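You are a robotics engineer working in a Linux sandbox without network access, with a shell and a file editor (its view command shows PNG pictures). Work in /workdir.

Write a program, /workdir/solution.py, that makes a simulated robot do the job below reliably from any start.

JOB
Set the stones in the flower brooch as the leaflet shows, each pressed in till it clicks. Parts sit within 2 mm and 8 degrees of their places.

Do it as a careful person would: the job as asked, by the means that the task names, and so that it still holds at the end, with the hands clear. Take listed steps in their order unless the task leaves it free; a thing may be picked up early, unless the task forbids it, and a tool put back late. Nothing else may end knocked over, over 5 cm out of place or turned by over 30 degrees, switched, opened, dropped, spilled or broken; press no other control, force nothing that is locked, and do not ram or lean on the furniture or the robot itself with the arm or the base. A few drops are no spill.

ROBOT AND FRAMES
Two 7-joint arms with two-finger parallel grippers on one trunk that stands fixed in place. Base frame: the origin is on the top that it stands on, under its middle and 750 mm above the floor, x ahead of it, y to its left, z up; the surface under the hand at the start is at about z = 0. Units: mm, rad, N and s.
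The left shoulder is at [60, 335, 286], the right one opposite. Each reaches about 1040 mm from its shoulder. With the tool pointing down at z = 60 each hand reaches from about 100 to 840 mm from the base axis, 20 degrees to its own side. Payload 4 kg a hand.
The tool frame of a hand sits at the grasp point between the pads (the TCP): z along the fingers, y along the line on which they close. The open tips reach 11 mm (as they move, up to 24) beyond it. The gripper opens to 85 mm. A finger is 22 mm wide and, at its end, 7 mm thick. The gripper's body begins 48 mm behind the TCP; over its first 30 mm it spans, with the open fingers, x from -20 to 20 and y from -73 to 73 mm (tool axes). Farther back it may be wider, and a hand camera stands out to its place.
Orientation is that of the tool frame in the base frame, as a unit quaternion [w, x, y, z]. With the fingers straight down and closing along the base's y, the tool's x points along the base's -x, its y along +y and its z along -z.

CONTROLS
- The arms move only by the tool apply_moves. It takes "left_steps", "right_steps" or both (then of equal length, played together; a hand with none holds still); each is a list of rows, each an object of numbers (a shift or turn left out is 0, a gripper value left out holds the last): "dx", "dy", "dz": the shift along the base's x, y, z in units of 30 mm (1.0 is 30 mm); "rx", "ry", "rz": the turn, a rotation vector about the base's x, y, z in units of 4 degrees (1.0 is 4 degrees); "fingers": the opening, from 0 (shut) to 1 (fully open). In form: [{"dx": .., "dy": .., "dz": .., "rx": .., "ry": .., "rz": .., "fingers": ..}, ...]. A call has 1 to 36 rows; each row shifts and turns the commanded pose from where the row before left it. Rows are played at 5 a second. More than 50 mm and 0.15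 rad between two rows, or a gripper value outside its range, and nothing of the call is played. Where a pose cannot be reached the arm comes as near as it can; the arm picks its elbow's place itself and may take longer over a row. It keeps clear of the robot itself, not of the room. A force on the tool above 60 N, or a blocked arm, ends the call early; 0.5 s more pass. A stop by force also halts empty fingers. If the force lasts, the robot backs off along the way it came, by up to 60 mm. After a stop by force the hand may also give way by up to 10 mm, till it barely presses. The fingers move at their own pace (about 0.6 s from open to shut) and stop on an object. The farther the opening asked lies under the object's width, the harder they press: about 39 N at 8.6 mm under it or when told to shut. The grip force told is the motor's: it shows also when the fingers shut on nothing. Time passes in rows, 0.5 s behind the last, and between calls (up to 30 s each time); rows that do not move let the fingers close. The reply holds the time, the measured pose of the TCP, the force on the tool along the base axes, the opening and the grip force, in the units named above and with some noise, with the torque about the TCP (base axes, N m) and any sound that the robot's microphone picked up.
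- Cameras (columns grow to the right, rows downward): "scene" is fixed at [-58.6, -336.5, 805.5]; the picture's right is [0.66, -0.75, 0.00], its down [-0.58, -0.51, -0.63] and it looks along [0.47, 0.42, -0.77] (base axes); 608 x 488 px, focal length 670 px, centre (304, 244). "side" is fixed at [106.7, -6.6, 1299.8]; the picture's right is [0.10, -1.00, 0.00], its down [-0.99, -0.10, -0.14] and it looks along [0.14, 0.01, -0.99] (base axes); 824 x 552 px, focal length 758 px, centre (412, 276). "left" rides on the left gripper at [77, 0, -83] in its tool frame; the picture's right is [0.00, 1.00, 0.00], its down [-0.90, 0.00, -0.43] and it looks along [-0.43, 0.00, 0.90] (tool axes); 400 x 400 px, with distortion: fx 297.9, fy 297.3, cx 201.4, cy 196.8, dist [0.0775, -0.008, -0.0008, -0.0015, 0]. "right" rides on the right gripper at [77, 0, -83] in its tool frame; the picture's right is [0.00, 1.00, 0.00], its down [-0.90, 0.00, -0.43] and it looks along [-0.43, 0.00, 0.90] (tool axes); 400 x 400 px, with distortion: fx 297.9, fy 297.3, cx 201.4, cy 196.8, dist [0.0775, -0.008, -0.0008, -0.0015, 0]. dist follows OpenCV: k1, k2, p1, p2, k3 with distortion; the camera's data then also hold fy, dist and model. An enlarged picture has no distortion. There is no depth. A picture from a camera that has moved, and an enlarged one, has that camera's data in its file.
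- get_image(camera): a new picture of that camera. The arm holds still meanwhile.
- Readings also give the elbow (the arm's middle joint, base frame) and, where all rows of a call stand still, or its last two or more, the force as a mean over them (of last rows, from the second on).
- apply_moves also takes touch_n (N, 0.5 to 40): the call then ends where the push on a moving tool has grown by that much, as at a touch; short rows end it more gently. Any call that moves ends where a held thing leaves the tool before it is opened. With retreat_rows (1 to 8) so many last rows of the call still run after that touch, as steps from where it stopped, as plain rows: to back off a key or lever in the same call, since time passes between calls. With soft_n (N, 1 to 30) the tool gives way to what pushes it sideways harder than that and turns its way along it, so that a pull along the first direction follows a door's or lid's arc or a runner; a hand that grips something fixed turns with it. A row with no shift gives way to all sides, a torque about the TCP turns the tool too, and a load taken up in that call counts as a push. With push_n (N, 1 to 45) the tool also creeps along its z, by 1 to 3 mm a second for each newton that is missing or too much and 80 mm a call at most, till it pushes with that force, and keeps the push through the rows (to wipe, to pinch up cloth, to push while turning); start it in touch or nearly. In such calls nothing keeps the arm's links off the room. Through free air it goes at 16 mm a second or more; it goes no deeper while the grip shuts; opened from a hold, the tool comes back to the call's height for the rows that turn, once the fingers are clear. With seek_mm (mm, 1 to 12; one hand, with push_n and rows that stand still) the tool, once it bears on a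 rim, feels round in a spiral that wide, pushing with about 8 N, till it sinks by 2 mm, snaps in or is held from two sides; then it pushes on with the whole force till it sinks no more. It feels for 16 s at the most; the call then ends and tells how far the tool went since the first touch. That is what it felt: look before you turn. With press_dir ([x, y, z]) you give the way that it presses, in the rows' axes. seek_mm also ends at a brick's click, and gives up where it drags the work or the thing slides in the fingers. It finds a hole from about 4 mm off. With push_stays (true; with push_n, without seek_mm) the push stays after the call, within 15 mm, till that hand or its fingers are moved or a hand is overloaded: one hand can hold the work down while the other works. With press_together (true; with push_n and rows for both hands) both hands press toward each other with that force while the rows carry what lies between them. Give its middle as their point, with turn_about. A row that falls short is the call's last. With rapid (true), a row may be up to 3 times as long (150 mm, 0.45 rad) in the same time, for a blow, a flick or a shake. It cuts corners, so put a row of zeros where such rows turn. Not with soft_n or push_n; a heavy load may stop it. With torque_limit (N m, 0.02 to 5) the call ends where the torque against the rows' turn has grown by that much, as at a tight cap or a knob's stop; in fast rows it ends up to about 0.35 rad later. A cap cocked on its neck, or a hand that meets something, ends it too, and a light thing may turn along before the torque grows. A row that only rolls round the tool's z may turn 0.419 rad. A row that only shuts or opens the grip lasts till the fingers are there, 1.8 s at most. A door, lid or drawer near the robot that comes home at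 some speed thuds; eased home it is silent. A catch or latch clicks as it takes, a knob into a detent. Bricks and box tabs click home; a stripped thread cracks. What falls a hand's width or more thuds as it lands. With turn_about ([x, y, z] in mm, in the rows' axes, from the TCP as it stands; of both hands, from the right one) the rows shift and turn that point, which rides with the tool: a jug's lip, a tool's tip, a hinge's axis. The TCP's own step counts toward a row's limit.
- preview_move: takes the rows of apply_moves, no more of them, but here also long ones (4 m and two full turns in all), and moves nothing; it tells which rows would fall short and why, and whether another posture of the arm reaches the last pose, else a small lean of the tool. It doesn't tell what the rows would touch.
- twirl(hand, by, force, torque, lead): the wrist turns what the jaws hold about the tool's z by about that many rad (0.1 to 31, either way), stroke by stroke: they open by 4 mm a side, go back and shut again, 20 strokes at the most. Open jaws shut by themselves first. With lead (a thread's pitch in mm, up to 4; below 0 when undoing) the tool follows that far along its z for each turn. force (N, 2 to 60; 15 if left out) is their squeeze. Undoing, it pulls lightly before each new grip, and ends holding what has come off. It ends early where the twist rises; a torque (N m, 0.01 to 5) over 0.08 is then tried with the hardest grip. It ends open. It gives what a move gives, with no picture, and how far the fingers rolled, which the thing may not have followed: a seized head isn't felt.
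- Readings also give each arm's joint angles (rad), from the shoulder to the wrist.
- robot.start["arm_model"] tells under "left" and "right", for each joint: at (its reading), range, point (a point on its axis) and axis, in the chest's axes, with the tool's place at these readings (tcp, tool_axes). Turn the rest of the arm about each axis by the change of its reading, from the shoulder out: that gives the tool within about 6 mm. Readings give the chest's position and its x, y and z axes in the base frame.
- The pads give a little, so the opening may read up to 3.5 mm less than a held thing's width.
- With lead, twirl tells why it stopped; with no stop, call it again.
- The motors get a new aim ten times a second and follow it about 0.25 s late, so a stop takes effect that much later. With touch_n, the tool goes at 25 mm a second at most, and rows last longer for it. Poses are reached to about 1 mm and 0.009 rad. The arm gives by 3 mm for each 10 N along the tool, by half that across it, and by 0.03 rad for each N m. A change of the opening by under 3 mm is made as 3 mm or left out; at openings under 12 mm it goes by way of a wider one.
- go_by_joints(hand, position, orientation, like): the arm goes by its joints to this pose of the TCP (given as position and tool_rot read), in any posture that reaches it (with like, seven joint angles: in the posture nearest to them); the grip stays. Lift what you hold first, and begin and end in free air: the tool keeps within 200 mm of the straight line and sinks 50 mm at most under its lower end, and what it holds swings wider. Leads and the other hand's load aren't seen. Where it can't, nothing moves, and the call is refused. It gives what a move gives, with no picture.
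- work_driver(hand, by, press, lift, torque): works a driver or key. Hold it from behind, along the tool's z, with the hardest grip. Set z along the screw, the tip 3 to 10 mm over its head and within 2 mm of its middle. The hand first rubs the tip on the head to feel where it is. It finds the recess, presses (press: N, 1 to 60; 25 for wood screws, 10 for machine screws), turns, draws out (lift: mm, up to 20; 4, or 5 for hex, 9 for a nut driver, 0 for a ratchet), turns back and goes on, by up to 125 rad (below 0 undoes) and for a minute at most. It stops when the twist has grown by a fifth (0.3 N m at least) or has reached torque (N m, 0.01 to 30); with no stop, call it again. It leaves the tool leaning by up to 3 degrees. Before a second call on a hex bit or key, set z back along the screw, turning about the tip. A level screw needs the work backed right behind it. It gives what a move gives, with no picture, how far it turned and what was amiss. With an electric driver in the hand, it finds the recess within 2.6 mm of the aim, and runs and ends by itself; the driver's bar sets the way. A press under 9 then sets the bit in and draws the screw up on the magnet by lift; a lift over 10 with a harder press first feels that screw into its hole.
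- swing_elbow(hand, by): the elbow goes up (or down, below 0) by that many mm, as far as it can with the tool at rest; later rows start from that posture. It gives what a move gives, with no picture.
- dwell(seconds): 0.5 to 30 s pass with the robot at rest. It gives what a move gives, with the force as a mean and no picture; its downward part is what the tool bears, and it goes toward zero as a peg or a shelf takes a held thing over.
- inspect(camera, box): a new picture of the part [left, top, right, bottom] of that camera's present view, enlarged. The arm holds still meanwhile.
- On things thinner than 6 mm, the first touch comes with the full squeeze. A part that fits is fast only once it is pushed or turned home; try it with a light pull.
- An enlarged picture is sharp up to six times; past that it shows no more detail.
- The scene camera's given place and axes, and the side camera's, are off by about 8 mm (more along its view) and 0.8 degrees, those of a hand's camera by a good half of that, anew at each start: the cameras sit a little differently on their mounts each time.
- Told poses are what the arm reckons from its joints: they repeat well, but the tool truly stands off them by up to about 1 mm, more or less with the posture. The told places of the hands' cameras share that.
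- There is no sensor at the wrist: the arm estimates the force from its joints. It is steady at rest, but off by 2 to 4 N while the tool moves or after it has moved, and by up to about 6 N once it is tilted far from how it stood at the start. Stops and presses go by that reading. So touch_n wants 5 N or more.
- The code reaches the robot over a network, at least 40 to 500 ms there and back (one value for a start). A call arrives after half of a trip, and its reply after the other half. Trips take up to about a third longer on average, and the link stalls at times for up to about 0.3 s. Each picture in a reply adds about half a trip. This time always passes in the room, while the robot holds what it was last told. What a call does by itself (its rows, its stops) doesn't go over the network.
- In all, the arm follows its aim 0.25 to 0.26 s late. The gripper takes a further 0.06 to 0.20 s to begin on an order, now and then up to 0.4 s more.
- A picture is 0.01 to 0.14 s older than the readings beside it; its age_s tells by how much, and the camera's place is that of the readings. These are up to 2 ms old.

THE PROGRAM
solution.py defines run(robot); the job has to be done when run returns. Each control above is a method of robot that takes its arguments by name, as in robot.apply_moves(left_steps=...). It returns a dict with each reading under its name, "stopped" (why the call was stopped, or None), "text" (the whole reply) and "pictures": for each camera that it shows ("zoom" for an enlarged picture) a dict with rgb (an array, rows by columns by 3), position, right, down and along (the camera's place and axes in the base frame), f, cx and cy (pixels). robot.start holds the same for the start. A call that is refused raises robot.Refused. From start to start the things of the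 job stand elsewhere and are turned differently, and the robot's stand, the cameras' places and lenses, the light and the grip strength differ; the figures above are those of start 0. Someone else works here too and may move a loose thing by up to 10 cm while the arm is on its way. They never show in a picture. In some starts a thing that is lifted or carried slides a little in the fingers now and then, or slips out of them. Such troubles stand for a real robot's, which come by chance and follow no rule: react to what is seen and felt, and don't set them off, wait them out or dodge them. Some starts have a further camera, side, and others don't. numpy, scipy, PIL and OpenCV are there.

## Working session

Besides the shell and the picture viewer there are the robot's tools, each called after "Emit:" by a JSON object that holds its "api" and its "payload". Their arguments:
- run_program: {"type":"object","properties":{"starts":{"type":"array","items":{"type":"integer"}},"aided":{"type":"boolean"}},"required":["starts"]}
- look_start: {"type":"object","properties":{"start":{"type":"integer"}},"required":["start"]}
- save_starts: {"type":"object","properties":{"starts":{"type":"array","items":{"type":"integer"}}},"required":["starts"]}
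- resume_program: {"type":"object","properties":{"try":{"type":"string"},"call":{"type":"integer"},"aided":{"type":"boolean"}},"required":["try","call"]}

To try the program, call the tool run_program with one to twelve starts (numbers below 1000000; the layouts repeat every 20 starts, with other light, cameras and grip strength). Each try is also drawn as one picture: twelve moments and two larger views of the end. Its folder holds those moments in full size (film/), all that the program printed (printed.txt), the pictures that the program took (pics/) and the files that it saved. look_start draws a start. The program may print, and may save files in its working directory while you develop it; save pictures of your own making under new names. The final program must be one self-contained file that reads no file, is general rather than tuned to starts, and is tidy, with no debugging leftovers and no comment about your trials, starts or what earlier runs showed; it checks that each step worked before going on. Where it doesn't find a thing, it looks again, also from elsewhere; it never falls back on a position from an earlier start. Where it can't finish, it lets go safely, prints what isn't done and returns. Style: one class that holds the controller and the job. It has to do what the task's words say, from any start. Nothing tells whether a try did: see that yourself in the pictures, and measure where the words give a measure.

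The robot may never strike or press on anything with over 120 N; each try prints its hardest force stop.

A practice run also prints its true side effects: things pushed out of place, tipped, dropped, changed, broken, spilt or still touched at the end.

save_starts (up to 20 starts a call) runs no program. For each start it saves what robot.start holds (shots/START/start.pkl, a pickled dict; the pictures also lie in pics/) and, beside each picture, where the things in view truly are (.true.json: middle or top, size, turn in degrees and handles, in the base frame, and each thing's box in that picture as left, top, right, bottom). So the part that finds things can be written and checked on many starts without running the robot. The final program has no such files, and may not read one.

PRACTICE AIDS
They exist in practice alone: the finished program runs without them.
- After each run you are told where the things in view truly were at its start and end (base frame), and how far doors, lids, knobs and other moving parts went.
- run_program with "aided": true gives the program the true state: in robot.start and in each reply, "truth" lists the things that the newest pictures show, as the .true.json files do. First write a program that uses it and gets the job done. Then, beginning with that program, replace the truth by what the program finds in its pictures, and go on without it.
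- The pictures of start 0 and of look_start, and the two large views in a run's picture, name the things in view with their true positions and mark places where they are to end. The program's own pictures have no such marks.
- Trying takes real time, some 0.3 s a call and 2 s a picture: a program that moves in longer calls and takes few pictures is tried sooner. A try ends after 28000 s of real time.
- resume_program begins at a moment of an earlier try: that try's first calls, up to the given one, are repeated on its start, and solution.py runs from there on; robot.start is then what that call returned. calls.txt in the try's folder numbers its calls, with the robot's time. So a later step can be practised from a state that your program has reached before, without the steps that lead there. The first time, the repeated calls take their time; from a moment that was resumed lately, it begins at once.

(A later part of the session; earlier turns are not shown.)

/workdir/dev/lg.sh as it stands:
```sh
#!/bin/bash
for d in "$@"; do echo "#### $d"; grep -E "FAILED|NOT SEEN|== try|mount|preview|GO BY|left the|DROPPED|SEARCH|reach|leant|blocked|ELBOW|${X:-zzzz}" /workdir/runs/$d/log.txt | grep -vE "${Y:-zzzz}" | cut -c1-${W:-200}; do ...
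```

Emit:
{"api": "run_program", "payload": {"starts": [355,375,362,368,369,374], "aided": true}}

```text
start 355: the program ran to its end; ended at 575 s after 367 calls; force stops 0; side effects: none; picture: runs/024_start355/film.png
truly, at the start (base frame, mm): petal stone middle [323.0, 174.0, 18.0], turned -21.0 degrees; petal stone middle [261.0, 134.0, 18.0], turned -82.0 degrees; petal stone middle [394.0, -219.0, 18.0], turned -78.0 degrees; petal stone middle [290.0, -172.0, 18.0], turned -37.0 degrees; petal stone middle [392.0, -29.0, 18.0], turned 28.0 degrees; petal stone middle [407.0, 227.0, 6.0], turned 42.0 degrees; centre stone middle [280.0, 27.0, 18.0], turned 106.0 degrees; leaf stone middle [204.0, -196.0, 18.0], turned 86.0 degrees; brooch leaflet middle [552.0, -99.0, 133.0], turned -89.0 degrees; brooch frame middle [286.0, -50.0, 33.0], turned -90.0 degrees; brooch work board middle [300.0, -50.0, 17.0], turned -90.0 degrees; spare tape roll middle [600.0, -570.0, 24.0], turned 90.0 degrees
truly, at the end (base frame, mm): petal stone middle [306.0, -80.0, 37.0], turned -1.0 degrees; petal stone middle [281.0, -65.0, 37.0], turned -94.0 degrees; petal stone middle [281.0, -36.0, 37.0], turned -91.0 degrees; petal stone middle [307.0, -22.0, 37.0], turned -28.0 degrees; petal stone middle [332.0, -37.0, 37.0], turned 29.0 degrees; petal stone middle [331.0, -66.0, 37.0], turned 29.0 degrees; centre stone middle [306.0, -51.0, 40.0], turned 89.0 degrees; leaf stone middle [248.0, -71.0, 37.0], turned 89.0 degrees; bead hank middle [593.0, 405.0, 17.0], turned 4.0 degrees; sample bead tub middle [590.0, 450.0, 23.0], turned -86.0 degrees; bead hank middle [587.0, 495.0, 17.0], turned 4.0 degrees; brooch leaflet middle [552.0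, -99.0, 133.0], turned -89.0 degrees
filled 8 tries [0, 0, 0, 0, 0, 2, 0, 0] least elbow gap 76

start 375: the program ran to its end; ended at 610 s after 369 calls; force stops 0; side effects: none; picture: runs/024_start375/film.png
truly, at the start (base frame, mm): petal stone middle [323.0, 174.0, 18.0], turned -21.0 degrees; petal stone middle [261.0, 134.0, 18.0], turned -82.0 degrees; petal stone middle [394.0, -219.0, 18.0], turned -78.0 degrees; petal stone middle [290.0, -172.0, 18.0], turned -37.0 degrees; petal stone middle [392.0, -29.0, 18.0], turned 28.0 degrees; petal stone middle [408.0, 227.0, 6.0], turned 42.0 degrees; centre stone middle [280.0, 27.0, 18.0], turned 106.0 degrees; leaf stone middle [204.0, -196.0, 18.0], turned 86.0 degrees; brooch leaflet middle [552.0, -99.0, 133.0], turned -89.0 degrees; brooch frame middle [286.0, -50.0, 33.0], turned -90.0 degrees; brooch work board middle [300.0, -50.0, 17.0], turned -90.0 degrees; bead hank middle [593.0, 405.0, 17.0], turned 4.0 degrees; sample bead tub middle [590.0, 450.0, 23.0], turned -86.0 degrees
truly, at the end (base frame, mm): petal stone middle [281.0, -35.0, 37.0], turned -16.0 degrees; petal stone middle [281.0, -64.0, 37.0], turned -90.0 degrees; petal stone middle [331.0, -34.0, 37.0], turned -40.0 degrees; petal stone middle [306.0, -20.0, 37.0], turned -30.0 degrees; petal stone middle [306.0, -78.0, 37.0], turned -30.0 degrees; petal stone middle [331.0, -63.0, 37.0], turned 60.0 degrees; centre stone middle [306.0, -49.0, 40.0], turned 90.0 degrees; leaf stone middle [248.0, -71.0, 37.0], turned 90.0 degrees; bead hank middle [593.0, 405.0, 17.0], turned 4.0 degrees; sample bead tub middle [590.0, 450.0, 23.0], turned -86.0 degrees; bead hank middle [587.0, 495.0, 17.0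], turned 4.0 degrees; brooch leaflet middle [552.0, -99.0, 133.0], turned -89.0 degrees
filled 8 tries [1, 0, 1, 0, 0, 0, 0, 0] least elbow gap 77

start 362: the program ran to its end; ended at 591 s after 389 calls; force stops 0; side effects: none; picture: runs/024_start362/film.png
truly, at the start (base frame, mm): petal stone middle [458.0, 116.0, 6.0], turned 106.0 degrees; petal stone middle [198.0, 84.0, 18.0], turned 103.0 degrees; petal stone middle [395.0, -125.0, 18.0], turned -165.0 degrees; petal stone middle [391.0, 88.0, 18.0], turned 131.0 degrees; petal stone middle [318.0, 121.0, 18.0], turned -20.0 degrees; petal stone middle [392.0, 247.0, 6.0], turned -112.0 degrees; centre stone middle [302.0, 82.0, 18.0], turned 123.0 degrees; leaf stone middle [212.0, -209.0, 18.0], turned -54.0 degrees; brooch leaflet middle [576.0, -8.0, 133.0], turned -90.0 degrees; brooch frame middle [286.0, -50.0, 33.0], turned -90.0 degrees; brooch work board middle [300.0, -50.0, 17.0], turned -90.0 degrees; bead hank middle [593.0, 405.0, 17.0], turned 4.0 degrees; sample bead tub middle [590.0, 450.0, 23.0], turned -86.0 degrees; bead hank middle [587.0, 495.0, 17.0], turned 4.0 degrees
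truly, at the end (base frame, mm): petal stone middle [282.0, -35.0, 37.0], turned 151.0 degrees; petal stone middle [307.0, -20.0, 37.0], turned 91.0 degrees; petal stone middle [308.0, -78.0, 37.0], turned 120.0 degrees; petal stone middle [282.0, -64.0, 37.0], turned 154.0 degrees; petal stone middle [332.0, -35.0, 37.0], turned -29.0 degrees; petal stone middle [333.0, -64.0, 37.0], turned -90.0 degrees; centre stone middle [307.0, -49.0, 40.0], turned 121.0 degrees; leaf stone middle [250.0, -71.0, 37.0], turned -90.0 degrees; bead hank middle [593.0, 405.0, 17.0], turned 4.0 degrees; sample bead tub middle [590.0, 450.0, 23.0], turned -86.0 degrees; bead hank middle [587.0, 495.0, 17.0], turned 4.0 degrees
filled 8 tries [1, 0, 1, 0, 0, 0, 0, 0] least elbow gap 61

start 368: the program ran to its end; ended at 543 s after 339 calls; force stops 0; side effects: none; picture: runs/024_start368/film.png
truly, at the start (base frame, mm): petal stone middle [386.0, 122.0, 18.0], turned 46.0 degrees; petal stone middle [240.0, -32.0, 18.0], turned 53.0 degrees; petal stone middle [392.0, -197.0, 18.0], turned 133.0 degrees; petal stone middle [385.0, 40.0, 18.0], turned 36.0 degrees; petal stone middle [323.0, -202.0, 18.0], turned -117.0 degrees; petal stone middle [216.0, 122.0, 18.0], turned 27.0 degrees; centre stone middle [422.0, 82.0, 18.0], turned -19.0 degrees; leaf stone middle [108.0, -84.0, 6.0], turned 14.0 degrees; brooch leaflet middle [558.0, -162.0, 133.0], turned -87.0 degrees; spare tape roll middle [600.0, -620.0, 24.0], turned 90.0 degrees; brooch frame middle [286.0, -100.0, 33.0], turned -90.0 degrees; brooch work board middle [300.0, -100.0, 17.0], turned -90.0 degrees; pink t-shirt middle [275.0, -638.0, 26.0], its own corners (two of the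 hem, then the upper outer ends) [[220.0, -661.0, 6.0], [246.0, -614.0, 2.0], [284.0, -671.0, 1.0], [274.0, -492.0, 7.0]], the middle of its top edge [315.0, -600.0, 2.0], 20% lying open
truly, at the end (base frame, mm): petal stone middle [306.0, -130.0, 37.0], turned 59.0 degrees; petal stone middle [332.0, -116.0, 37.0], turned -61.0 degrees; petal stone middle [282.0, -87.0, 37.0], turned 150.0 degrees; petal stone middle [307.0, -72.0, 37.0], turned 29.0 degrees; petal stone middle [332.0, -87.0, 37.0], turned -121.0 degrees; petal stone middle [281.0, -116.0, 37.0], turned 29.0 degrees; centre stone middle [307.0, -101.0, 40.0], turned -1.0 degrees; leaf stone middle [248.0, -121.0, 37.0], turned 88.0 degrees; brooch leaflet middle [558.0, -162.0, 133.0], turned -87.0 degrees; bead hank middle [593.0, 355.0, 17.0], turned 4.0 degrees; bead hank middle [587.0, 445.0, 17.0], turned 4.0 degrees; sample bead tub middle [590.0, 400.0, 23.0], turned -86.0 degrees
filled 8 tries [0, 0, 0, 1, 0, 0, 0, 0] least elbow gap 73

start 369: the program ran to its end; ended at 908 s after 441 calls; force stops 1, the hardest at 60 N; side effects: none; picture: runs/024_start369/film.png
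truly, at the start (base frame, mm): petal stone middle [453.0, 105.0, 6.0], turned -105.0 degrees; petal stone middle [272.0, -24.0, 18.0], turned -26.0 degrees; petal stone middle [344.0, -172.0, 18.0], turned 178.0 degrees; petal stone middle [457.0, 140.0, 7.0], turned 37.0 degrees; petal stone middle [397.0, -10.0, 18.0], turned 36.0 degrees; petal stone middle [302.0, 283.0, 18.0], turned 2.0 degrees; centre stone middle [291.0, 166.0, 18.0], turned 12.0 degrees; leaf stone middle [213.0, -96.0, 18.0], turned -47.0 degrees; brooch leaflet middle [561.0, -34.0, 133.0], turned -90.0 degrees; brooch frame middle [286.0, 50.0, 33.0], turned -90.0 degrees; brooch work board middle [300.0, 50.0, 17.0], turned -90.0 degrees
truly, at the end (base frame, mm): petal stone middle [282.0, 65.0, 37.0], turned -119.0 degrees; petal stone middle [307.0, 80.0, 37.0], turned 151.0 degrees; petal stone middle [308.0, 22.0, 37.0], turned -179.0 degrees; petal stone middle [283.0, 36.0, 37.0], turned 60.0 degrees; petal stone middle [333.0, 66.0, 37.0], turned 30.0 degrees; petal stone middle [333.0, 37.0, 37.0], turned 31.0 degrees; centre stone middle [308.0, 51.0, 40.0], turned 46.0 degrees; leaf stone middle [250.0, 29.0, 37.0], turned -90.0 degrees; spare tape roll middle [600.0, -470.0, 24.0], turned 90.0 degrees; bead hank middle [593.0, 505.0, 17.0], turned 4.0 degrees; pink t-shirt middle [275.0, -488.0, 26.0], its own corners (two of the hem, then the upper outer ends) [[220.0, -511.0, 6.0], [245.0, -464.0, 2.0], [284.0, -522.0, 1.0], [273.0, -342.0, 7.0]], the middle of its top edge [314.0, -450.0, 2.0], 20% lying open
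filled 8 tries [0, 0, 0, 0, 1, 0, 0, 0] least elbow gap 123

start 374: the program ran to its end; ended at 655 s after 369 calls; force stops 0; side effects: none; picture: runs/024_start374/film.png
truly, at the start (base frame, mm): petal stone middle [421.0, -6.0, 18.0], turned 94.0 degrees; petal stone middle [240.0, -230.0, 6.0], turned 98.0 degrees; petal stone middle [382.0, -29.0, 18.0], turned 125.0 degrees; petal stone middle [303.0, -60.0, 18.0], turned -49.0 degrees; petal stone middle [400.0, 79.0, 18.0], turned 11.0 degrees; petal stone middle [195.0, 117.0, 18.0], turned -157.0 degrees; centre stone middle [280.0, 242.0, 18.0], turned -110.0 degrees; leaf stone middle [196.0, -77.0, 18.0], turned 25.0 degrees; brooch leaflet middle [555.0, 116.0, 133.0], turned -87.0 degrees; brooch frame middle [286.0, 50.0, 33.0], turned -90.0 degrees; brooch work board middle [300.0, 50.0, 17.0], turned -90.0 degrees; bead hank middle [593.0, 505.0, 17.0], turned 4.0 degrees; sample bead tub middle [590.0, 550.0, 23.0], turned -86.0 degrees; bead hank middle [587.0, 595.0, 17.0], turned 4.0 degrees
truly, at the end (base frame, mm): petal stone middle [282.0, 65.0, 37.0], turned 90.0 degrees; petal stone middle [332.0, 36.0, 37.0], turned 120.0 degrees; petal stone middle [307.0, 22.0, 37.0], turned 61.0 degrees; petal stone middle [307.0, 80.0, 37.0], turned -13.0 degrees; petal stone middle [332.0, 65.0, 37.0], turned 30.0 degrees; petal stone middle [282.0, 36.0, 37.0], turned -150.0 degrees; centre stone middle [307.0, 51.0, 40.0], turned -120.0 degrees; leaf stone middle [249.0, 30.0, 37.0], turned 89.0 degrees; spare tape roll middle [600.0, -470.0, 24.0], turned 90.0 degrees; brooch leaflet middle [555.0, 116.0, 133.0], turned -87.0 degrees; bead hank middle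 [593.0, 505.0, 17.0], turned 4.0 degrees; pink t-shirt middle [275.0, -488.0, 26.0], its own corners (two of the hem, then the upper outer ends) [[220.0, -511.0, 6.0], [246.0, -464.0, 2.0], [284.0, -521.0, 1.0], [274.0, -342.0, 7.0]], the middle of its top edge [315.0, -450.0, 2.0], 20% lying open
filled 8 tries [0, 1, 1, 0, 0, 0, 0, 0] least elbow gap 156
```

```bash
cd /workdir/dev; Y="True filled|GO BY|mount|== try .* True|swing_elbow" W=190 ./lg.sh 024_start355 024_start369; cd ../runs; grep -cE "leant|blocked" 024_*/log.txt | tr '\n' ' '; echo; n=$(grep -m1 -E "force|stops so far" 024_start369/log.txt | awk -F'[][]' '{print $2}'); echo first $n; awk -F'[][]' -v n=$n '$2>=n-14 && $2<=n+6' 024_start369/log.txt | cut -c1-280
```

```text
#### 024_start355
[235]     preview: left hand would fall short: row 2, 3, 4, 5, 6, 7, 8 (row 2: the arm would meet the other arm; short by 16.0 mm and 0.209 rad; another posture of the a
[255] ELBOW UP left (array([ 21., -28., 503.]), 448) -> (array([ 55., -27., 509.]), 454) tool moved 0.2 0.0 grip 26.0 26.0 s 1.3 None
[257] ELBOW UP left (array([278., 408., 638.]), 76) -> (array([176., 317., 690.]), 167) tool moved 0.9 0.012 grip 26.0 26.0 s 2.4 None
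[269]   pick FAILED 28.3 0.1
[269] == try 5 purple False  t=415
[273] EXAMINE FAILED purple [ 333. -157.   18.] -0.75
[273] == try 5 purple False  t=419
#### 024_start369
[262] EXAMINE FAILED purple [221. 156.  19.] -1.0
[262] == try 4 purple False  t=531
[286] ELBOW UP right (array([307., -96., 533.]), 323) -> (array([186., -76., 597.]), 443) tool moved 0.4 0.0 grip 28.0 28.0 s 2.5 None
024_start355/log.txt:0 024_start362/log.txt:0 024_start368/log.txt:0 024_start369/log.txt:0 024_start374/log.txt:0 024_start375/log.txt:0 
first 402
[388]      apply_moves ['head pan, tilt: [0.072, 1.075]']
[389]      apply_moves ['head pan, tilt: [0.072, 1.075]']
[389]   pick [0.97 0.   5.69] 22.0 21.3
[390]      apply_moves ['head pan, tilt: [0.072, 1.075]']
[391]    frame True [ 1.96  0.3  -0.05] [ 0.   -0.   -0.36] 100
[392]    grip shift [-0.64  0.37 -0.01] amber mid [331.7  93.7  58.8] tilt 0 yaw 29 low 52.5 merit 53/0.57 | truth [[332.0, 94.0, 58.0], 46.0, 0]
[393]      apply_moves ['head pan, tilt: [0.072, 1.075]']
[394]      apply_moves ['head pan, tilt: [0.072, 1.075]']
[394]      feel 8.0 left 0.0 off [ 0.03  0.51 -0.43] z 46.3 [0.4, -1.7, 2.0]
[395]      apply_moves ['head pan, tilt: [0.072, 1.075]']
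[395]      feel 6.0 left 5.3 off [0.24 0.7  5.27] z 41.5 [0.1, -0.4, 1.5]
[396]      apply_moves ['head pan, tilt: [0.072, 1.075]']
[397]      apply_moves ['head pan, tilt: [0.072, 1.075]']
[398]    cup [ 0.6  0.6 -0. ] amber mid [306.6  50.8  42.1] tilt 1 yaw 106 low 35.7 merit 76/0.65 | truth [[307.0, 51.0, 42.0], 46.0, 0] 
[399]      apply_moves ['head pan, tilt: [0.072, 1.075]']
[400]      apply_moves ['head pan, tilt: [0.072, 1.075]']
[401]      apply_moves ['head pan, tilt: [0.072, 1.075]']
[401]      feel 8.0 left 0.0 off [ 0.14 -0.51 -0.64] z 50.2 [0.0, -1.3, 1.7]
[402]      apply_moves ['head pan, tilt: [0.072, 1.075]', 'stops so far: 1, the hardest at 60 N', 'stopped in row 6 (left hand): the force on the tool passed its limit at 60 N (the readings are from after the stop); the commanded pose is now the measured one']
[402]      feel 24.0 left 21.7 off [-0.   -0.23 21.66] z 48.0 [0.0, -1.4, 2.7]
[403]      apply_moves ['head pan, tilt: [0.072, 1.075]', 'stops so far: 1, the hardest at 60 N']
[404]      apply_moves ['head pan, tilt: [0.072, 1.075]', 'heard: snap', 'stops so far: 1, the hardest at 60 N']
[404]      feel 34.0 left 20.6 off [ 0.75 -0.3  20.57] z 46.9 [-0.3, -1.1, 2.6]
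[405]      apply_moves ['head pan, tilt: [0.072, 1.075]', 'stops so far: 1, the hardest at 60 N']
[406]      apply_moves ['head pan, tilt: [0.072, 1.075]', 'stops so far: 1, the hardest at 60 N']
[406] == try 6 amber True filled t=827
[408]      apply_moves ['head pan, tilt: [0.072, 1.075]', 'stops so far: 1, the hardest at 60 N']
```

```bash
cd /workdir; wc -l dev/core.py; cat dev/core.py | sed -n 1,420p
```

```text
1303 dev/core.py
"""Sets the stones of the flower brooch in the order and places that the leaflet shows.

Lengths are in mm and angles in degrees. A hand's pose is [x, y, z, yaw, pitch] of the point
between its fingertips; the pitch leans the wrist toward the yaw's direction, away from the camera.
"""
import contextlib
import itertools
from types import SimpleNamespace

import cv2
import numpy as np
from scipy.optimize import least_squares
from scipy.spatial.transform import Rotation

UP = np.array([0.0, 0.0, 1.0])

# The robot.
SIDE = {"left": 1, "right": -1}
SHOULDER = np.array([60.0, 335.0, 286.0])
UPPER_ARM, FOREARM, WRIST_TO_TIPS, TCP_TO_TIPS, ARM_RADIUS = 421.0, 314.0, 333.5, 24.0, 55.0
CAMERA = np.array([77.0, 0.0, -107.0])
CAMERA_AXES = Rotation.from_euler("YZ", [-25.6, 90], degrees=True).as_matrix()
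PARK, PARK_JOINTS = np.array([470.0, 380.0, 390.0, 40.0, 0.0]), [-0.1, 0.25, 0.0, 1.25, 0.0, 1.65, 2.55]
BYWAY = np.array([360.0, 300.0])
FULL_OPENING, STAND_OFF = 85.0, 38.0
ROW_KEYS, MOST_ROWS = ("dx", "dy", "dz", "rx", "ry", "rz"), 36
MISHAPS = ("leant on", "was blocked", "left the tool", "thud")

# The work board, in the axes of the block on it; the leaflet leans back behind its far edge.
# The arms keep within ROOM, ahead and to the left, which leaves a margin to the walls.
BOARD_MIDDLE, BOARD_HALF, BOARD_TOP = np.array([10.5, 0.0]), np.array([130.0, 250.0]), 12.0
BLOCK_HALF, BLOCK_TOP, BLOCK_EDGE = np.array([72.8, 57.85]), 28.0, 27.0
NEST, PIN_HEIGHT = np.array([15.0, 0.0, BLOCK_TOP]), 5.0
PINS = [(39.0, 0.0, 5.2), (19.5, 33.8, 5.2), (19.5, -33.8, 5.2), (-19.5, 33.8, 5.2), (-19.5, -33.8, 5.2),
        (-70.5, -5.0, 2.0), (-65.5, 5.5, 2.0)]
LEAFLET_FOOT, LEAFLET_LEAN, LEAFLET_TOP = 160.0, np.radians(25.0), 280.0
ROOM = np.array([395.0, 590.0])

# The stones: half length and half width, hues, and heights above the flat back.
STONE_HALF = {"pink": (9.0, 9.0), "purple": (9.0, 9.0), "amber": (11.0, 11.0), "green": (14.0, 7.8)}
STONE_HUE = {"pink": (305, 358), "purple": (248, 300), "amber": (28, 68), "green": (105, 172)}
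STONE_HEIGHT = 12.5

# The settings in the leaflet's order: stone, place from the flower's middle (the stem points
# along -x) and height of the rim. A stone's back rests CATCH_DEPTH below the rim until it clicks.
PETAL_RING, STEM_LENGTH = 28.75, 72.5
SETTINGS = (
    [("pink", PETAL_RING * np.array([np.cos(a), np.sin(a)]), 7.3) for a in np.radians([30, 150, 270])]
    + [("purple", PETAL_RING * np.array([np.cos(a), np.sin(a)]), 7.3) for a in np.radians([90, 210, 330])]
    + [("amber", np.zeros(2), 10.3), ("green", np.array([-57.75, -20.8]), 7.3)]
)
CATCH_DEPTH, SEAT_DEPTH = 2.7, 4.0
MOST_TRIES = 20

# How much of a stone's facet pattern the pictures must bear out; the leans of the hand with which
# a stone is turned over; and how much work is left after it is laid down with a given tilt.
LEAST_MERIT, LEAST_CROWN = 17.0, 0.28
PITCHES = np.array([-45.0, -38, -30, -20, -10, 0, 10, 20, 30, 38, 45, 52])
LANDING_COST = ([0, 20, 45, 60, 75, 85, 95, 105, 120, 170, 180], [0, 0.8, 4, 9, 7, 6, 7.5, 10, 14, 13, 12])


class BroochSetter:
    """The controller of both arms and the job."""

    def __init__(self, robot):
        self.robot = robot
        self.reply = robot.start
        self.snaps = 0
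        self.pose, self.aim = {}, {}
        for hand in SIDE:
            tips, rot = self.measured(hand)
            self.aim[hand] = (tips, rot)
            self.pose[hand] = np.r_[tips, np.degrees(np.arctan2(-rot[0, 1], rot[1, 1])), 0.0]
        self.opening = dict.fromkeys(SIDE, FULL_OPENING)
        self.mount = {hand: np.zeros(6) for hand in SIDE}
        self.gains = {hand: np.ones(3, np.float32) for hand in SIDE}
        self.hand = None
        self.blocks = {}
        self.block = None
        self.frame = None
        self.leaflet = SimpleNamespace(way=np.array([1.0, 0.0, 0.0]), foot=LEAFLET_FOOT)
        self.loose = []
        self.failed_grasps = []
        self.carried = None
        self.dice = np.random.default_rng(0)
        self.cups = [SimpleNamespace(kind=kind, place=place, rim=rim, filled=False, tries=0, presses=0)
                     for kind, place, rim in SETTINGS]

    # ---------------------------------------------------------------- geometry

    @staticmethod
    def unit(vectors):
        return vectors / np.maximum(np.linalg.norm(vectors, axis=-1, keepdims=True), 1e-9)

    @staticmethod
    def turn(yaw):
        return Rotation.from_euler("z", yaw, degrees=True).as_matrix()

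    @staticmethod
    def heading(vector):
        return np.degrees(np.arctan2(vector[..., 1], vector[..., 0]))

    @staticmethod
    def wrap(angle, period=360.0):
        return (angle + period / 2) % period - period / 2

    @staticmethod
    def tilt(rot):
        return float(np.degrees(np.arccos(np.clip(rot[2, 2], -1, 1))))

    @staticmethod
    def tool_axes(poses):
        return Rotation.from_euler("ZY", np.asarray(poses)[..., 3:] + [0, 180], degrees=True).as_matrix()

    @staticmethod
    def body(rot, origin, kind=None):
        return SimpleNamespace(rot=np.array(rot, float), origin=np.array(origin, float), kind=kind)

    @staticmethod
    def to_world(body, points):
        return np.asarray(points) @ body.rot.T + body.origin

    @staticmethod
    def to_body(body, points):
        return (np.asarray(points) - body.origin) @ body.rot

    @staticmethod
    def stone_rings(kind):
        """The corners of a stone, as five rings of twelve from its back up to its table."""
        half = np.array(STONE_HALF[kind])
        angles = np.radians(np.arange(12) * 30.0)
        circle = np.c_[np.cos(angles), np.sin(angles)]
        profile = ((half - 1.2, 0.0), (half, 1.2), (half, 8.45), (0.84 * half, 10.8), (0.52 * half, STONE_HEIGHT))
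        return np.array([np.c_[circle * size, np.full(12, z)] for size, z in profile])

    def stone_middle(self, stone):
        return self.to_world(stone, UP * STONE_HEIGHT / 2)

    def cup_point(self, cup, above_rim=0.0):
        return self.to_world(self.frame, np.r_[cup.place, cup.rim + above_rim])

    def support_height(self, point):
        """The top of the block, the board or the table under a point."""
        local = self.to_body(self.block, point)[:2]
        if (np.abs(local) < BLOCK_HALF).all():
            return BLOCK_TOP
        return BOARD_TOP if (np.abs(local - BOARD_MIDDLE) < BOARD_HALF).all() else 0.0

    # ---------------------------------------------------------------- clearance and reach

    @staticmethod
    def prism(across, z, top):
        """The distance to an upright prism, from the distance to its outline."""
        above = z - top
        return np.hypot(np.maximum(across, 0), np.maximum(above, 0)) + np.minimum(np.maximum(across, above), 0)

    @staticmethod
    def rectangle(offsets, half):
        out = np.abs(offsets) - half
        return np.linalg.norm(np.maximum(out, 0), axis=-1) + np.minimum(out.max(-1), 0)

    def room_distance(self, points):
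        """How far points are from the table, the walls and the leaflet."""
        local, z = self.to_body(self.block, points), points[..., 2]
        before = (self.leaflet.foot - local @ self.leaflet.way) * np.cos(LEAFLET_LEAN) + z * np.sin(LEAFLET_LEAN)
        return np.min([z, (ROOM - local[..., :2]).min(axis=-1), self.prism(before, z, LEAFLET_TOP)], axis=0)

    def distance(self, points):
        """How far points are from the room, the fixture, the robot's stand and the stones."""
        prism, rectangle = self.prism, self.rectangle
        shape, points = points.shape[:-1], points.reshape(-1, 3)
        x, y, z = points.T
        local = self.to_body(self.block, points)
        gap = np.min([
            self.room_distance(points),
            prism(rectangle(local[:, :2] - BOARD_MIDDLE, BOARD_HALF), z, BOARD_TOP),
            prism(rectangle(local[:, :2], BLOCK_HALF), z, BLOCK_TOP),
            prism(np.hypot(x, y) - 52, z, 85),
            prism(rectangle(points[:, :2] - [-12, 0], [92, 30]), np.abs(z - 92), 13),
            np.hypot(x + (z - 100) * 0.25, y) - 22,
            prism(np.hypot(x - SHOULDER[0], np.abs(y) - SHOULDER[1]) - 60, z, 340),
        ], axis=0)
        low = np.flatnonzero(z < 75)
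        near, gaps = self.to_body(self.frame, points[low]), [gap[low]]
        gaps.append(prism(rectangle(near[:, :2] + [STEM_LENGTH / 2, 0], [STEM_LENGTH / 2, 2]), near[:, 2], PIN_HEIGHT))
        nested = local[low] - NEST
        gaps += [prism(np.linalg.norm(nested[:, :2] - pin[:2], axis=1) - pin[2], nested[:, 2], PIN_HEIGHT) for pin in PINS]
        for cup in self.cups:
            half = np.array(STONE_HALF[cup.kind][::-1])
            offsets = near[:, :2] - cup.place
            radius = np.linalg.norm(offsets, axis=1)
            across = radius - radius / np.maximum(np.linalg.norm(offsets / half, axis=1), 1e-6)
            gaps.append(prism(across - 3.0, near[:, 2], cup.rim))
            if cup.filled:
                above_back = near[:, 2] - cup.rim + SEAT_DEPTH
                gaps.append(prism(across + 0.5 * np.clip(above_back - 8.45, 0, 4), above_back, STONE_HEIGHT))
        for stone in self.loose:
            gaps.append(np.linalg.norm(points[low] - stone.middle, axis=1) - STONE_HALF[stone.kind][0] - 2.5)
        gap[low] = np.min(gaps, axis=0)
        return gap.reshape(shape)

    @staticmethod
    def hand_hull(opening):
        """Points on the outside of a hand, from its fingertips, and the margin that each needs."""
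        half = opening / 2
        pads = [(x, half + y, 0) for x in (-11, -5.5, 0, 5.5, 11) for y in (0, 3.3, 6.6)]
        pads += [(x, half + y, back) for x in (-11, 11) for y in (0, 6.6) for back in (5, 11, 20, 30)]
        pads += [(x, half + 12, back) for x in (-8, 0, 8) for back in (6, 14, 28)]
        rest = [(x, half + y, back) for x in (-14, 14) for y, back in ((0, 40), (24, 42), (32, 52))]
        rest += [(x, y, back) for x in (-20, 20) for y in (0, 25, 45, 60 + opening / 6) for back in (72, 87, 102)]
        rest += [(x, y, back) for x, y, backs in (
            (62, 15, (108, 135)), (80, 15, (100,)), (97, 15, (127,)), (-54, 16, (101, 122, 144)), (-36, 16, (101,)),
            (78, 47, (146, 196)), (78, 0, (146, 196))) for back in backs]
        rest += [(radius * np.cos(a), radius * np.sin(a), back) for a in np.radians(np.arange(0, 181, 36))
                 for radius, back in ((39, 112), (40, 150), (47, 200), (47, 260), (47, 330))]
        points = np.array(pads + rest, float) * [1, 1, -1]
        margins = np.r_[np.zeros(len(pads)), np.full(len(rest), 6.0)]
        return np.vstack([points, points * [1, -1, 1]]), np.tile(margins, 2)

    def clearance(self, poses, opening, load=None):
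        """The least gap of the hand, and of the points that it carries, at each pose."""
        poses = np.atleast_2d(poses)
        if not len(poses):
            return np.zeros(0)
        points, margins = self.hand_hull(opening)
        if load is not None:
            points, margins = np.vstack([points, load]), np.r_[margins, np.zeros(len(load))]
        world = points @ self.tool_axes(poses).transpose(0, 2, 1) + poses[:, None, :3]
        return (self.distance(world) - margins).min(axis=1)

    def posture(self, hand, poses):
        """The poses with the yaw that the last joint allows, and the strain of each (1 at a limit)."""
        poses = np.array(np.atleast_2d(poses), float)
        rot = self.tool_axes(poses)
        span = poses[:, :3] - WRIST_TO_TIPS * rot[:, :, 2] - SHOULDER * [1, SIDE[hand], 1]
        length = np.linalg.norm(span, axis=1, keepdims=True)
        along = span / length
        ahead = (UPPER_ARM ** 2 - FOREARM ** 2 + length ** 2) / (2 * length)
        upward = self.unit(UP - along * along[:, 2:])
        forearm = self.unit(span - along * ahead - upward * np.sqrt(np.maximum(UPPER_ARM ** 2 - ahead ** 2, 0)))
        in_tool = np.einsum("ni,nij->nj", -forearm, rot)
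        roll = SIDE[hand] * self.heading(in_tool) % 360
        bend = np.degrees(np.arccos(np.clip(-in_tool[:, 2], -1, 1)))
        inward = np.degrees(np.arcsin((np.cross(forearm, np.cross(along, upward)) * rot[:, :, 2]).sum(axis=1).clip(-1, 1)))
        middle = self.heading(span) + SIDE[hand] * roll
        poses[:, 3] = middle + self.wrap(poses[:, 3] - middle)
        slack = np.min([(length[:, 0] - 255) / 60, (700 - length[:, 0]) / 60, (170 - np.abs(roll - 180)) / 30,
                        (bend - 3) / 15, (114 - bend) / 12, np.maximum(inward / 15, 0.03),
                        (np.linalg.norm(span - UP * UPPER_ARM, axis=1) - FOREARM - 15) / 50], axis=0)
        return poses, np.maximum(1 - slack, 0)

    def backed_off(self, pose, way):
        """The pose drawn back along the fingers."""
        return pose - way * np.r_[self.tool_axes(pose)[:, 2], 0, 0]

    def raised(self, pose, height, opening):
        """The pose with the tips at least that high: lifted straight up, or drawn back if that is freer."""
        def room(end):
            gaps = self.clearance(self.between(pose, end, 8, 8), opening)
            return 10 * min(gaps.min(), 0) + min(gaps[-1], 15)

        rise = max(height - pose[2], 0)
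        ends = [self.backed_off(pose, rise / np.cos(np.radians(pose[4]))), pose + [0, 0, rise, 0, 0]]
        return max(ends, key=room) if self.block and abs(pose[4]) > 1 else ends[1]

    @staticmethod
    def between(start, goal, step, turn):
        change = goal - start
        angle = np.hypot(*change[3:])
        length = np.linalg.norm(change[:3]) + np.radians(angle) * TCP_TO_TIPS
        count = int(np.ceil(max(length / step, angle / turn, 1e-6)))
        return start + np.outer(np.arange(1, count + 1) / count, change)

    def route(self, hand, start, goal, opening, load=None):
        """Waypoints from one pose to another, as low as is free and easy on the arm, or None."""
        options, least = [], max(self.posture(hand, [start, goal])[1].max(), 0.7)
        for height in (38, 58, 85, 130, 200) if load is not None else (58, 85, 130, 200):
            out, back = self.raised(start, height, opening), self.raised(goal, height, opening)
            ends = np.vstack([self.between(start, out, 8, 8), self.between(goal, back, 8, 8)])
            if self.clearance(ends, opening).min() < min(self.clearance([start, goal], opening).min(), 1.0) - 0.5:
                break
            hub = np.r_[self.block.origin[:2], max(height, 70), (out[3] + back[3]) / 2, 0.0]
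            for middle in ([], [hub], [np.r_[BYWAY * [1, SIDE[hand]], hub[2:]]]):
                stops = [out] + middle + [back]
                line = np.vstack([out] + [self.between(a, b, 12, 6) for a, b in zip(stops, stops[1:])])
                if self.clearance(line, opening, load).min() > 5:
                    options.append((self.posture(hand, line)[1].max(), stops + [goal]))
                    if options[-1][0] < least + 0.1:
                        return options[-1][1]
        return min(options, key=lambda option: option[0])[1] if options else None

    # ---------------------------------------------------------------- motion

    def measured(self, hand):
        w, x, y, z = self.reply[hand + "_tool_rot"]
        rot = Rotation.from_quat([x, y, z, w]).as_matrix()
        return np.array(self.reply[hand + "_position"]) + TCP_TO_TIPS * rot[:, 2], rot

    def rows(self, hand, waypoints, step, turn, rest=0):
        """The rows that lead from the commanded pose through the waypoints."""
        (tips, rot), pose, rows = self.aim[hand], self.pose[hand], []
        for goal in waypoints:
            for target in self.between(pose, goal, step, turn):
                new = self.tool_axes(target)
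                shift = (target[:3] - tips - TCP_TO_TIPS * (new[:, 2] - rot[:, 2])) / 30
                spin = Rotation.from_matrix(new @ rot.T).as_rotvec(degrees=True) / 4
                if np.abs(np.r_[shift, spin]).max() > 1e-3:
                    rows.append(dict(zip(ROW_KEYS, np.r_[shift, spin].tolist())))
                    tips, rot = target[:3], new
            if rows and rows[-1]:
                rows += [{}] * rest
            pose = goal
        return rows

    def links(self, hand, joints):
        """The places of an arm's joints and of its TCP, and the joints' axes."""
        model = self.robot.start["arm_model"][hand]
        points, axes = np.vstack([model["point"], model["tcp"]]).astype(float), np.array(model["axis"], float)
        turns = Rotation.from_rotvec(axes * (joints - model["at"])[:, None]).as_matrix()
        for joint in reversed(range(len(axes))):
            points[joint:] = points[joint] + (points[joint:] - points[joint]) @ turns[joint].T
            axes[joint:] = axes[joint:] @ turns[joint].T
        return points + self.robot.start["chest position"], axes

    def free_rows(self, hand, rows):
        """For how many rows the elbow and the forearm stay clear, as the joints follow with their least motion."""
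        if not self.block:
            return len(rows)
        twists = np.array([[row.get(key, 0.0) for key in ROW_KEYS] for row in rows + [{}]]) * np.repeat([0.03, np.radians(4)], 3)
        joints, arm = np.array(self.reply[hand + "_joint angles"], float), []
        for twist in np.repeat(twists / 4, 4, axis=0):
            points, axes = self.links(hand, joints)
            arm.append([points[3], (points[3] + points[5]) / 2])
            jacobian = np.c_[np.cross(axes, points[-1] - points[:-1]) / 1000, axes].T
            joints += jacobian.T @ np.linalg.solve(jacobian @ jacobian.T + 1e-5 * np.eye(6), twist)
        arm = np.array(arm[::4])
        gaps = self.room_distance(arm).min(axis=1) - ARM_RADIUS
        steps = np.linalg.norm(np.diff(arm[:, 0], axis=0), axis=1)
        doubt = 0.15 * (np.cumsum(steps) - steps)
        return int(np.cumprod(gaps[1:] - doubt > min(gaps[0] - 1, 0)).sum())

    def take_reply(self, reply):
        """Keeps a move's readings, counts the clicks that were heard and tells of knocks and slips."""
        self.reply, lines = reply, reply["text"].splitlines()
        self.snaps += any(line.startswith("heard") and ("snap" in line or "click" in line) for line in lines)
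        for line in lines:
            if any(mishap in line for mishap in MISHAPS):
                print(f"Mishap: {line}")

    def raise_elbow(self, hand):
        """Swings an elbow up to its highest place, with the tool at rest."""
        with contextlib.suppress(self.robot.Refused):
            self.take_reply(self.robot.swing_elbow(hand=hand, by=300.0))

    def play(self, hand, rows, **options):
        """Plays rows, raising the elbow wherever it would stray too far. False if they were stopped."""
        while rows:
            count = self.free_rows(hand, rows[:MOST_ROWS])
            if count < min(len(rows), MOST_ROWS):
                self.raise_elbow(hand)
                count = self.free_rows(hand, rows[:MOST_ROWS])
            if not count:
                return False
            self.take_reply(self.robot.apply_moves(**{hand + "_steps": rows[:count]}, **options))
            if self.reply["stopped"]:
                return False
            rows = rows[count:]
        return True

    def take_up_pose(self, hand):
        """Makes the measured pose the one that further moves start from."""
        tips, rot = self.aim[hand] = self.measured(hand)
        yaw = self.pose[hand][3] + self.wrap(self.heading(rot[:, 1]) - 90 - self.pose[hand][3])
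        self.pose[hand] = np.r_[tips, yaw, np.degrees(np.arctan2(rot[2, 0], -rot[2, 2]))]

    def move(self, hand, waypoints, step=42.0, **options):
        """Follows waypoints. True if the hand got to the last one."""
        start, goal = self.pose[hand], np.array(waypoints[-1], float)
        done = self.play(hand, self.rows(hand, waypoints, step, 7.5, rest=0 if options else 1), **options)
        (tips, rot), aimed = self.measured(hand), self.tool_axes(goal)
        if done and np.linalg.norm(tips - goal[:3]) < 3 and np.linalg.norm(rot - aimed) < 0.05:
            self.pose[hand], self.aim[hand] = goal, ((goal[:3] + tips) / 2, aimed)
            return True
        line = np.vstack([self.between(a, b, 20, 10) for a, b in zip([start] + waypoints, waypoints)])
        miss = np.linalg.norm(line[:, :3] - tips, axis=1) + 50 * np.linalg.norm(self.tool_axes(line) - rot, axis=(1, 2))
        self.pose[hand] = line[miss.argmin()]
        self.take_up_pose(hand)
        return False

    def feel(self, hand, goal, force, step):
        """Moves toward a pose until it meets that force. Gives the way that was left."""
        if self.move(hand, [goal], step, touch_n=force):
            return 0.0
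        return float(np.linalg.norm(self.pose[hand][:3] - goal[:3]))

    def can_follow(self, hand, waypoints):
        """Asks the robot whether the arm gets through the waypoints from where it stands."""
        for step, turn in ((45, 15), (90, 30), (200, 60)):
            rows = self.rows(hand, waypoints, step, turn)
            if len(rows) <= MOST_ROWS:
                break
        try:
            return not rows or "every row is in reach" in self.robot.preview_move(**{hand + "_steps": rows})["text"]
        except self.robot.Refused:
            return False

    def plan_path(self, hand, goals, opening, load=None):
        """Waypoints through the goals that are free and in reach, or None."""
        path = [self.pose[hand]]
        for goal in goals:
            leg = self.route(hand, path[-1], goal, opening, load)
            if leg is None:
                return None
            path += leg
        return path[1:] if self.can_follow(hand, path[1:]) else None

    def travel(self, hand, goal, load=None):
        """Goes to a pose by a free route. True on arrival."""
        path = self.route(hand, self.pose[hand], goal, self.opening[hand], load)
        return path is not None and self.move(hand, path, 42.0 if load is None else 28.0)
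```

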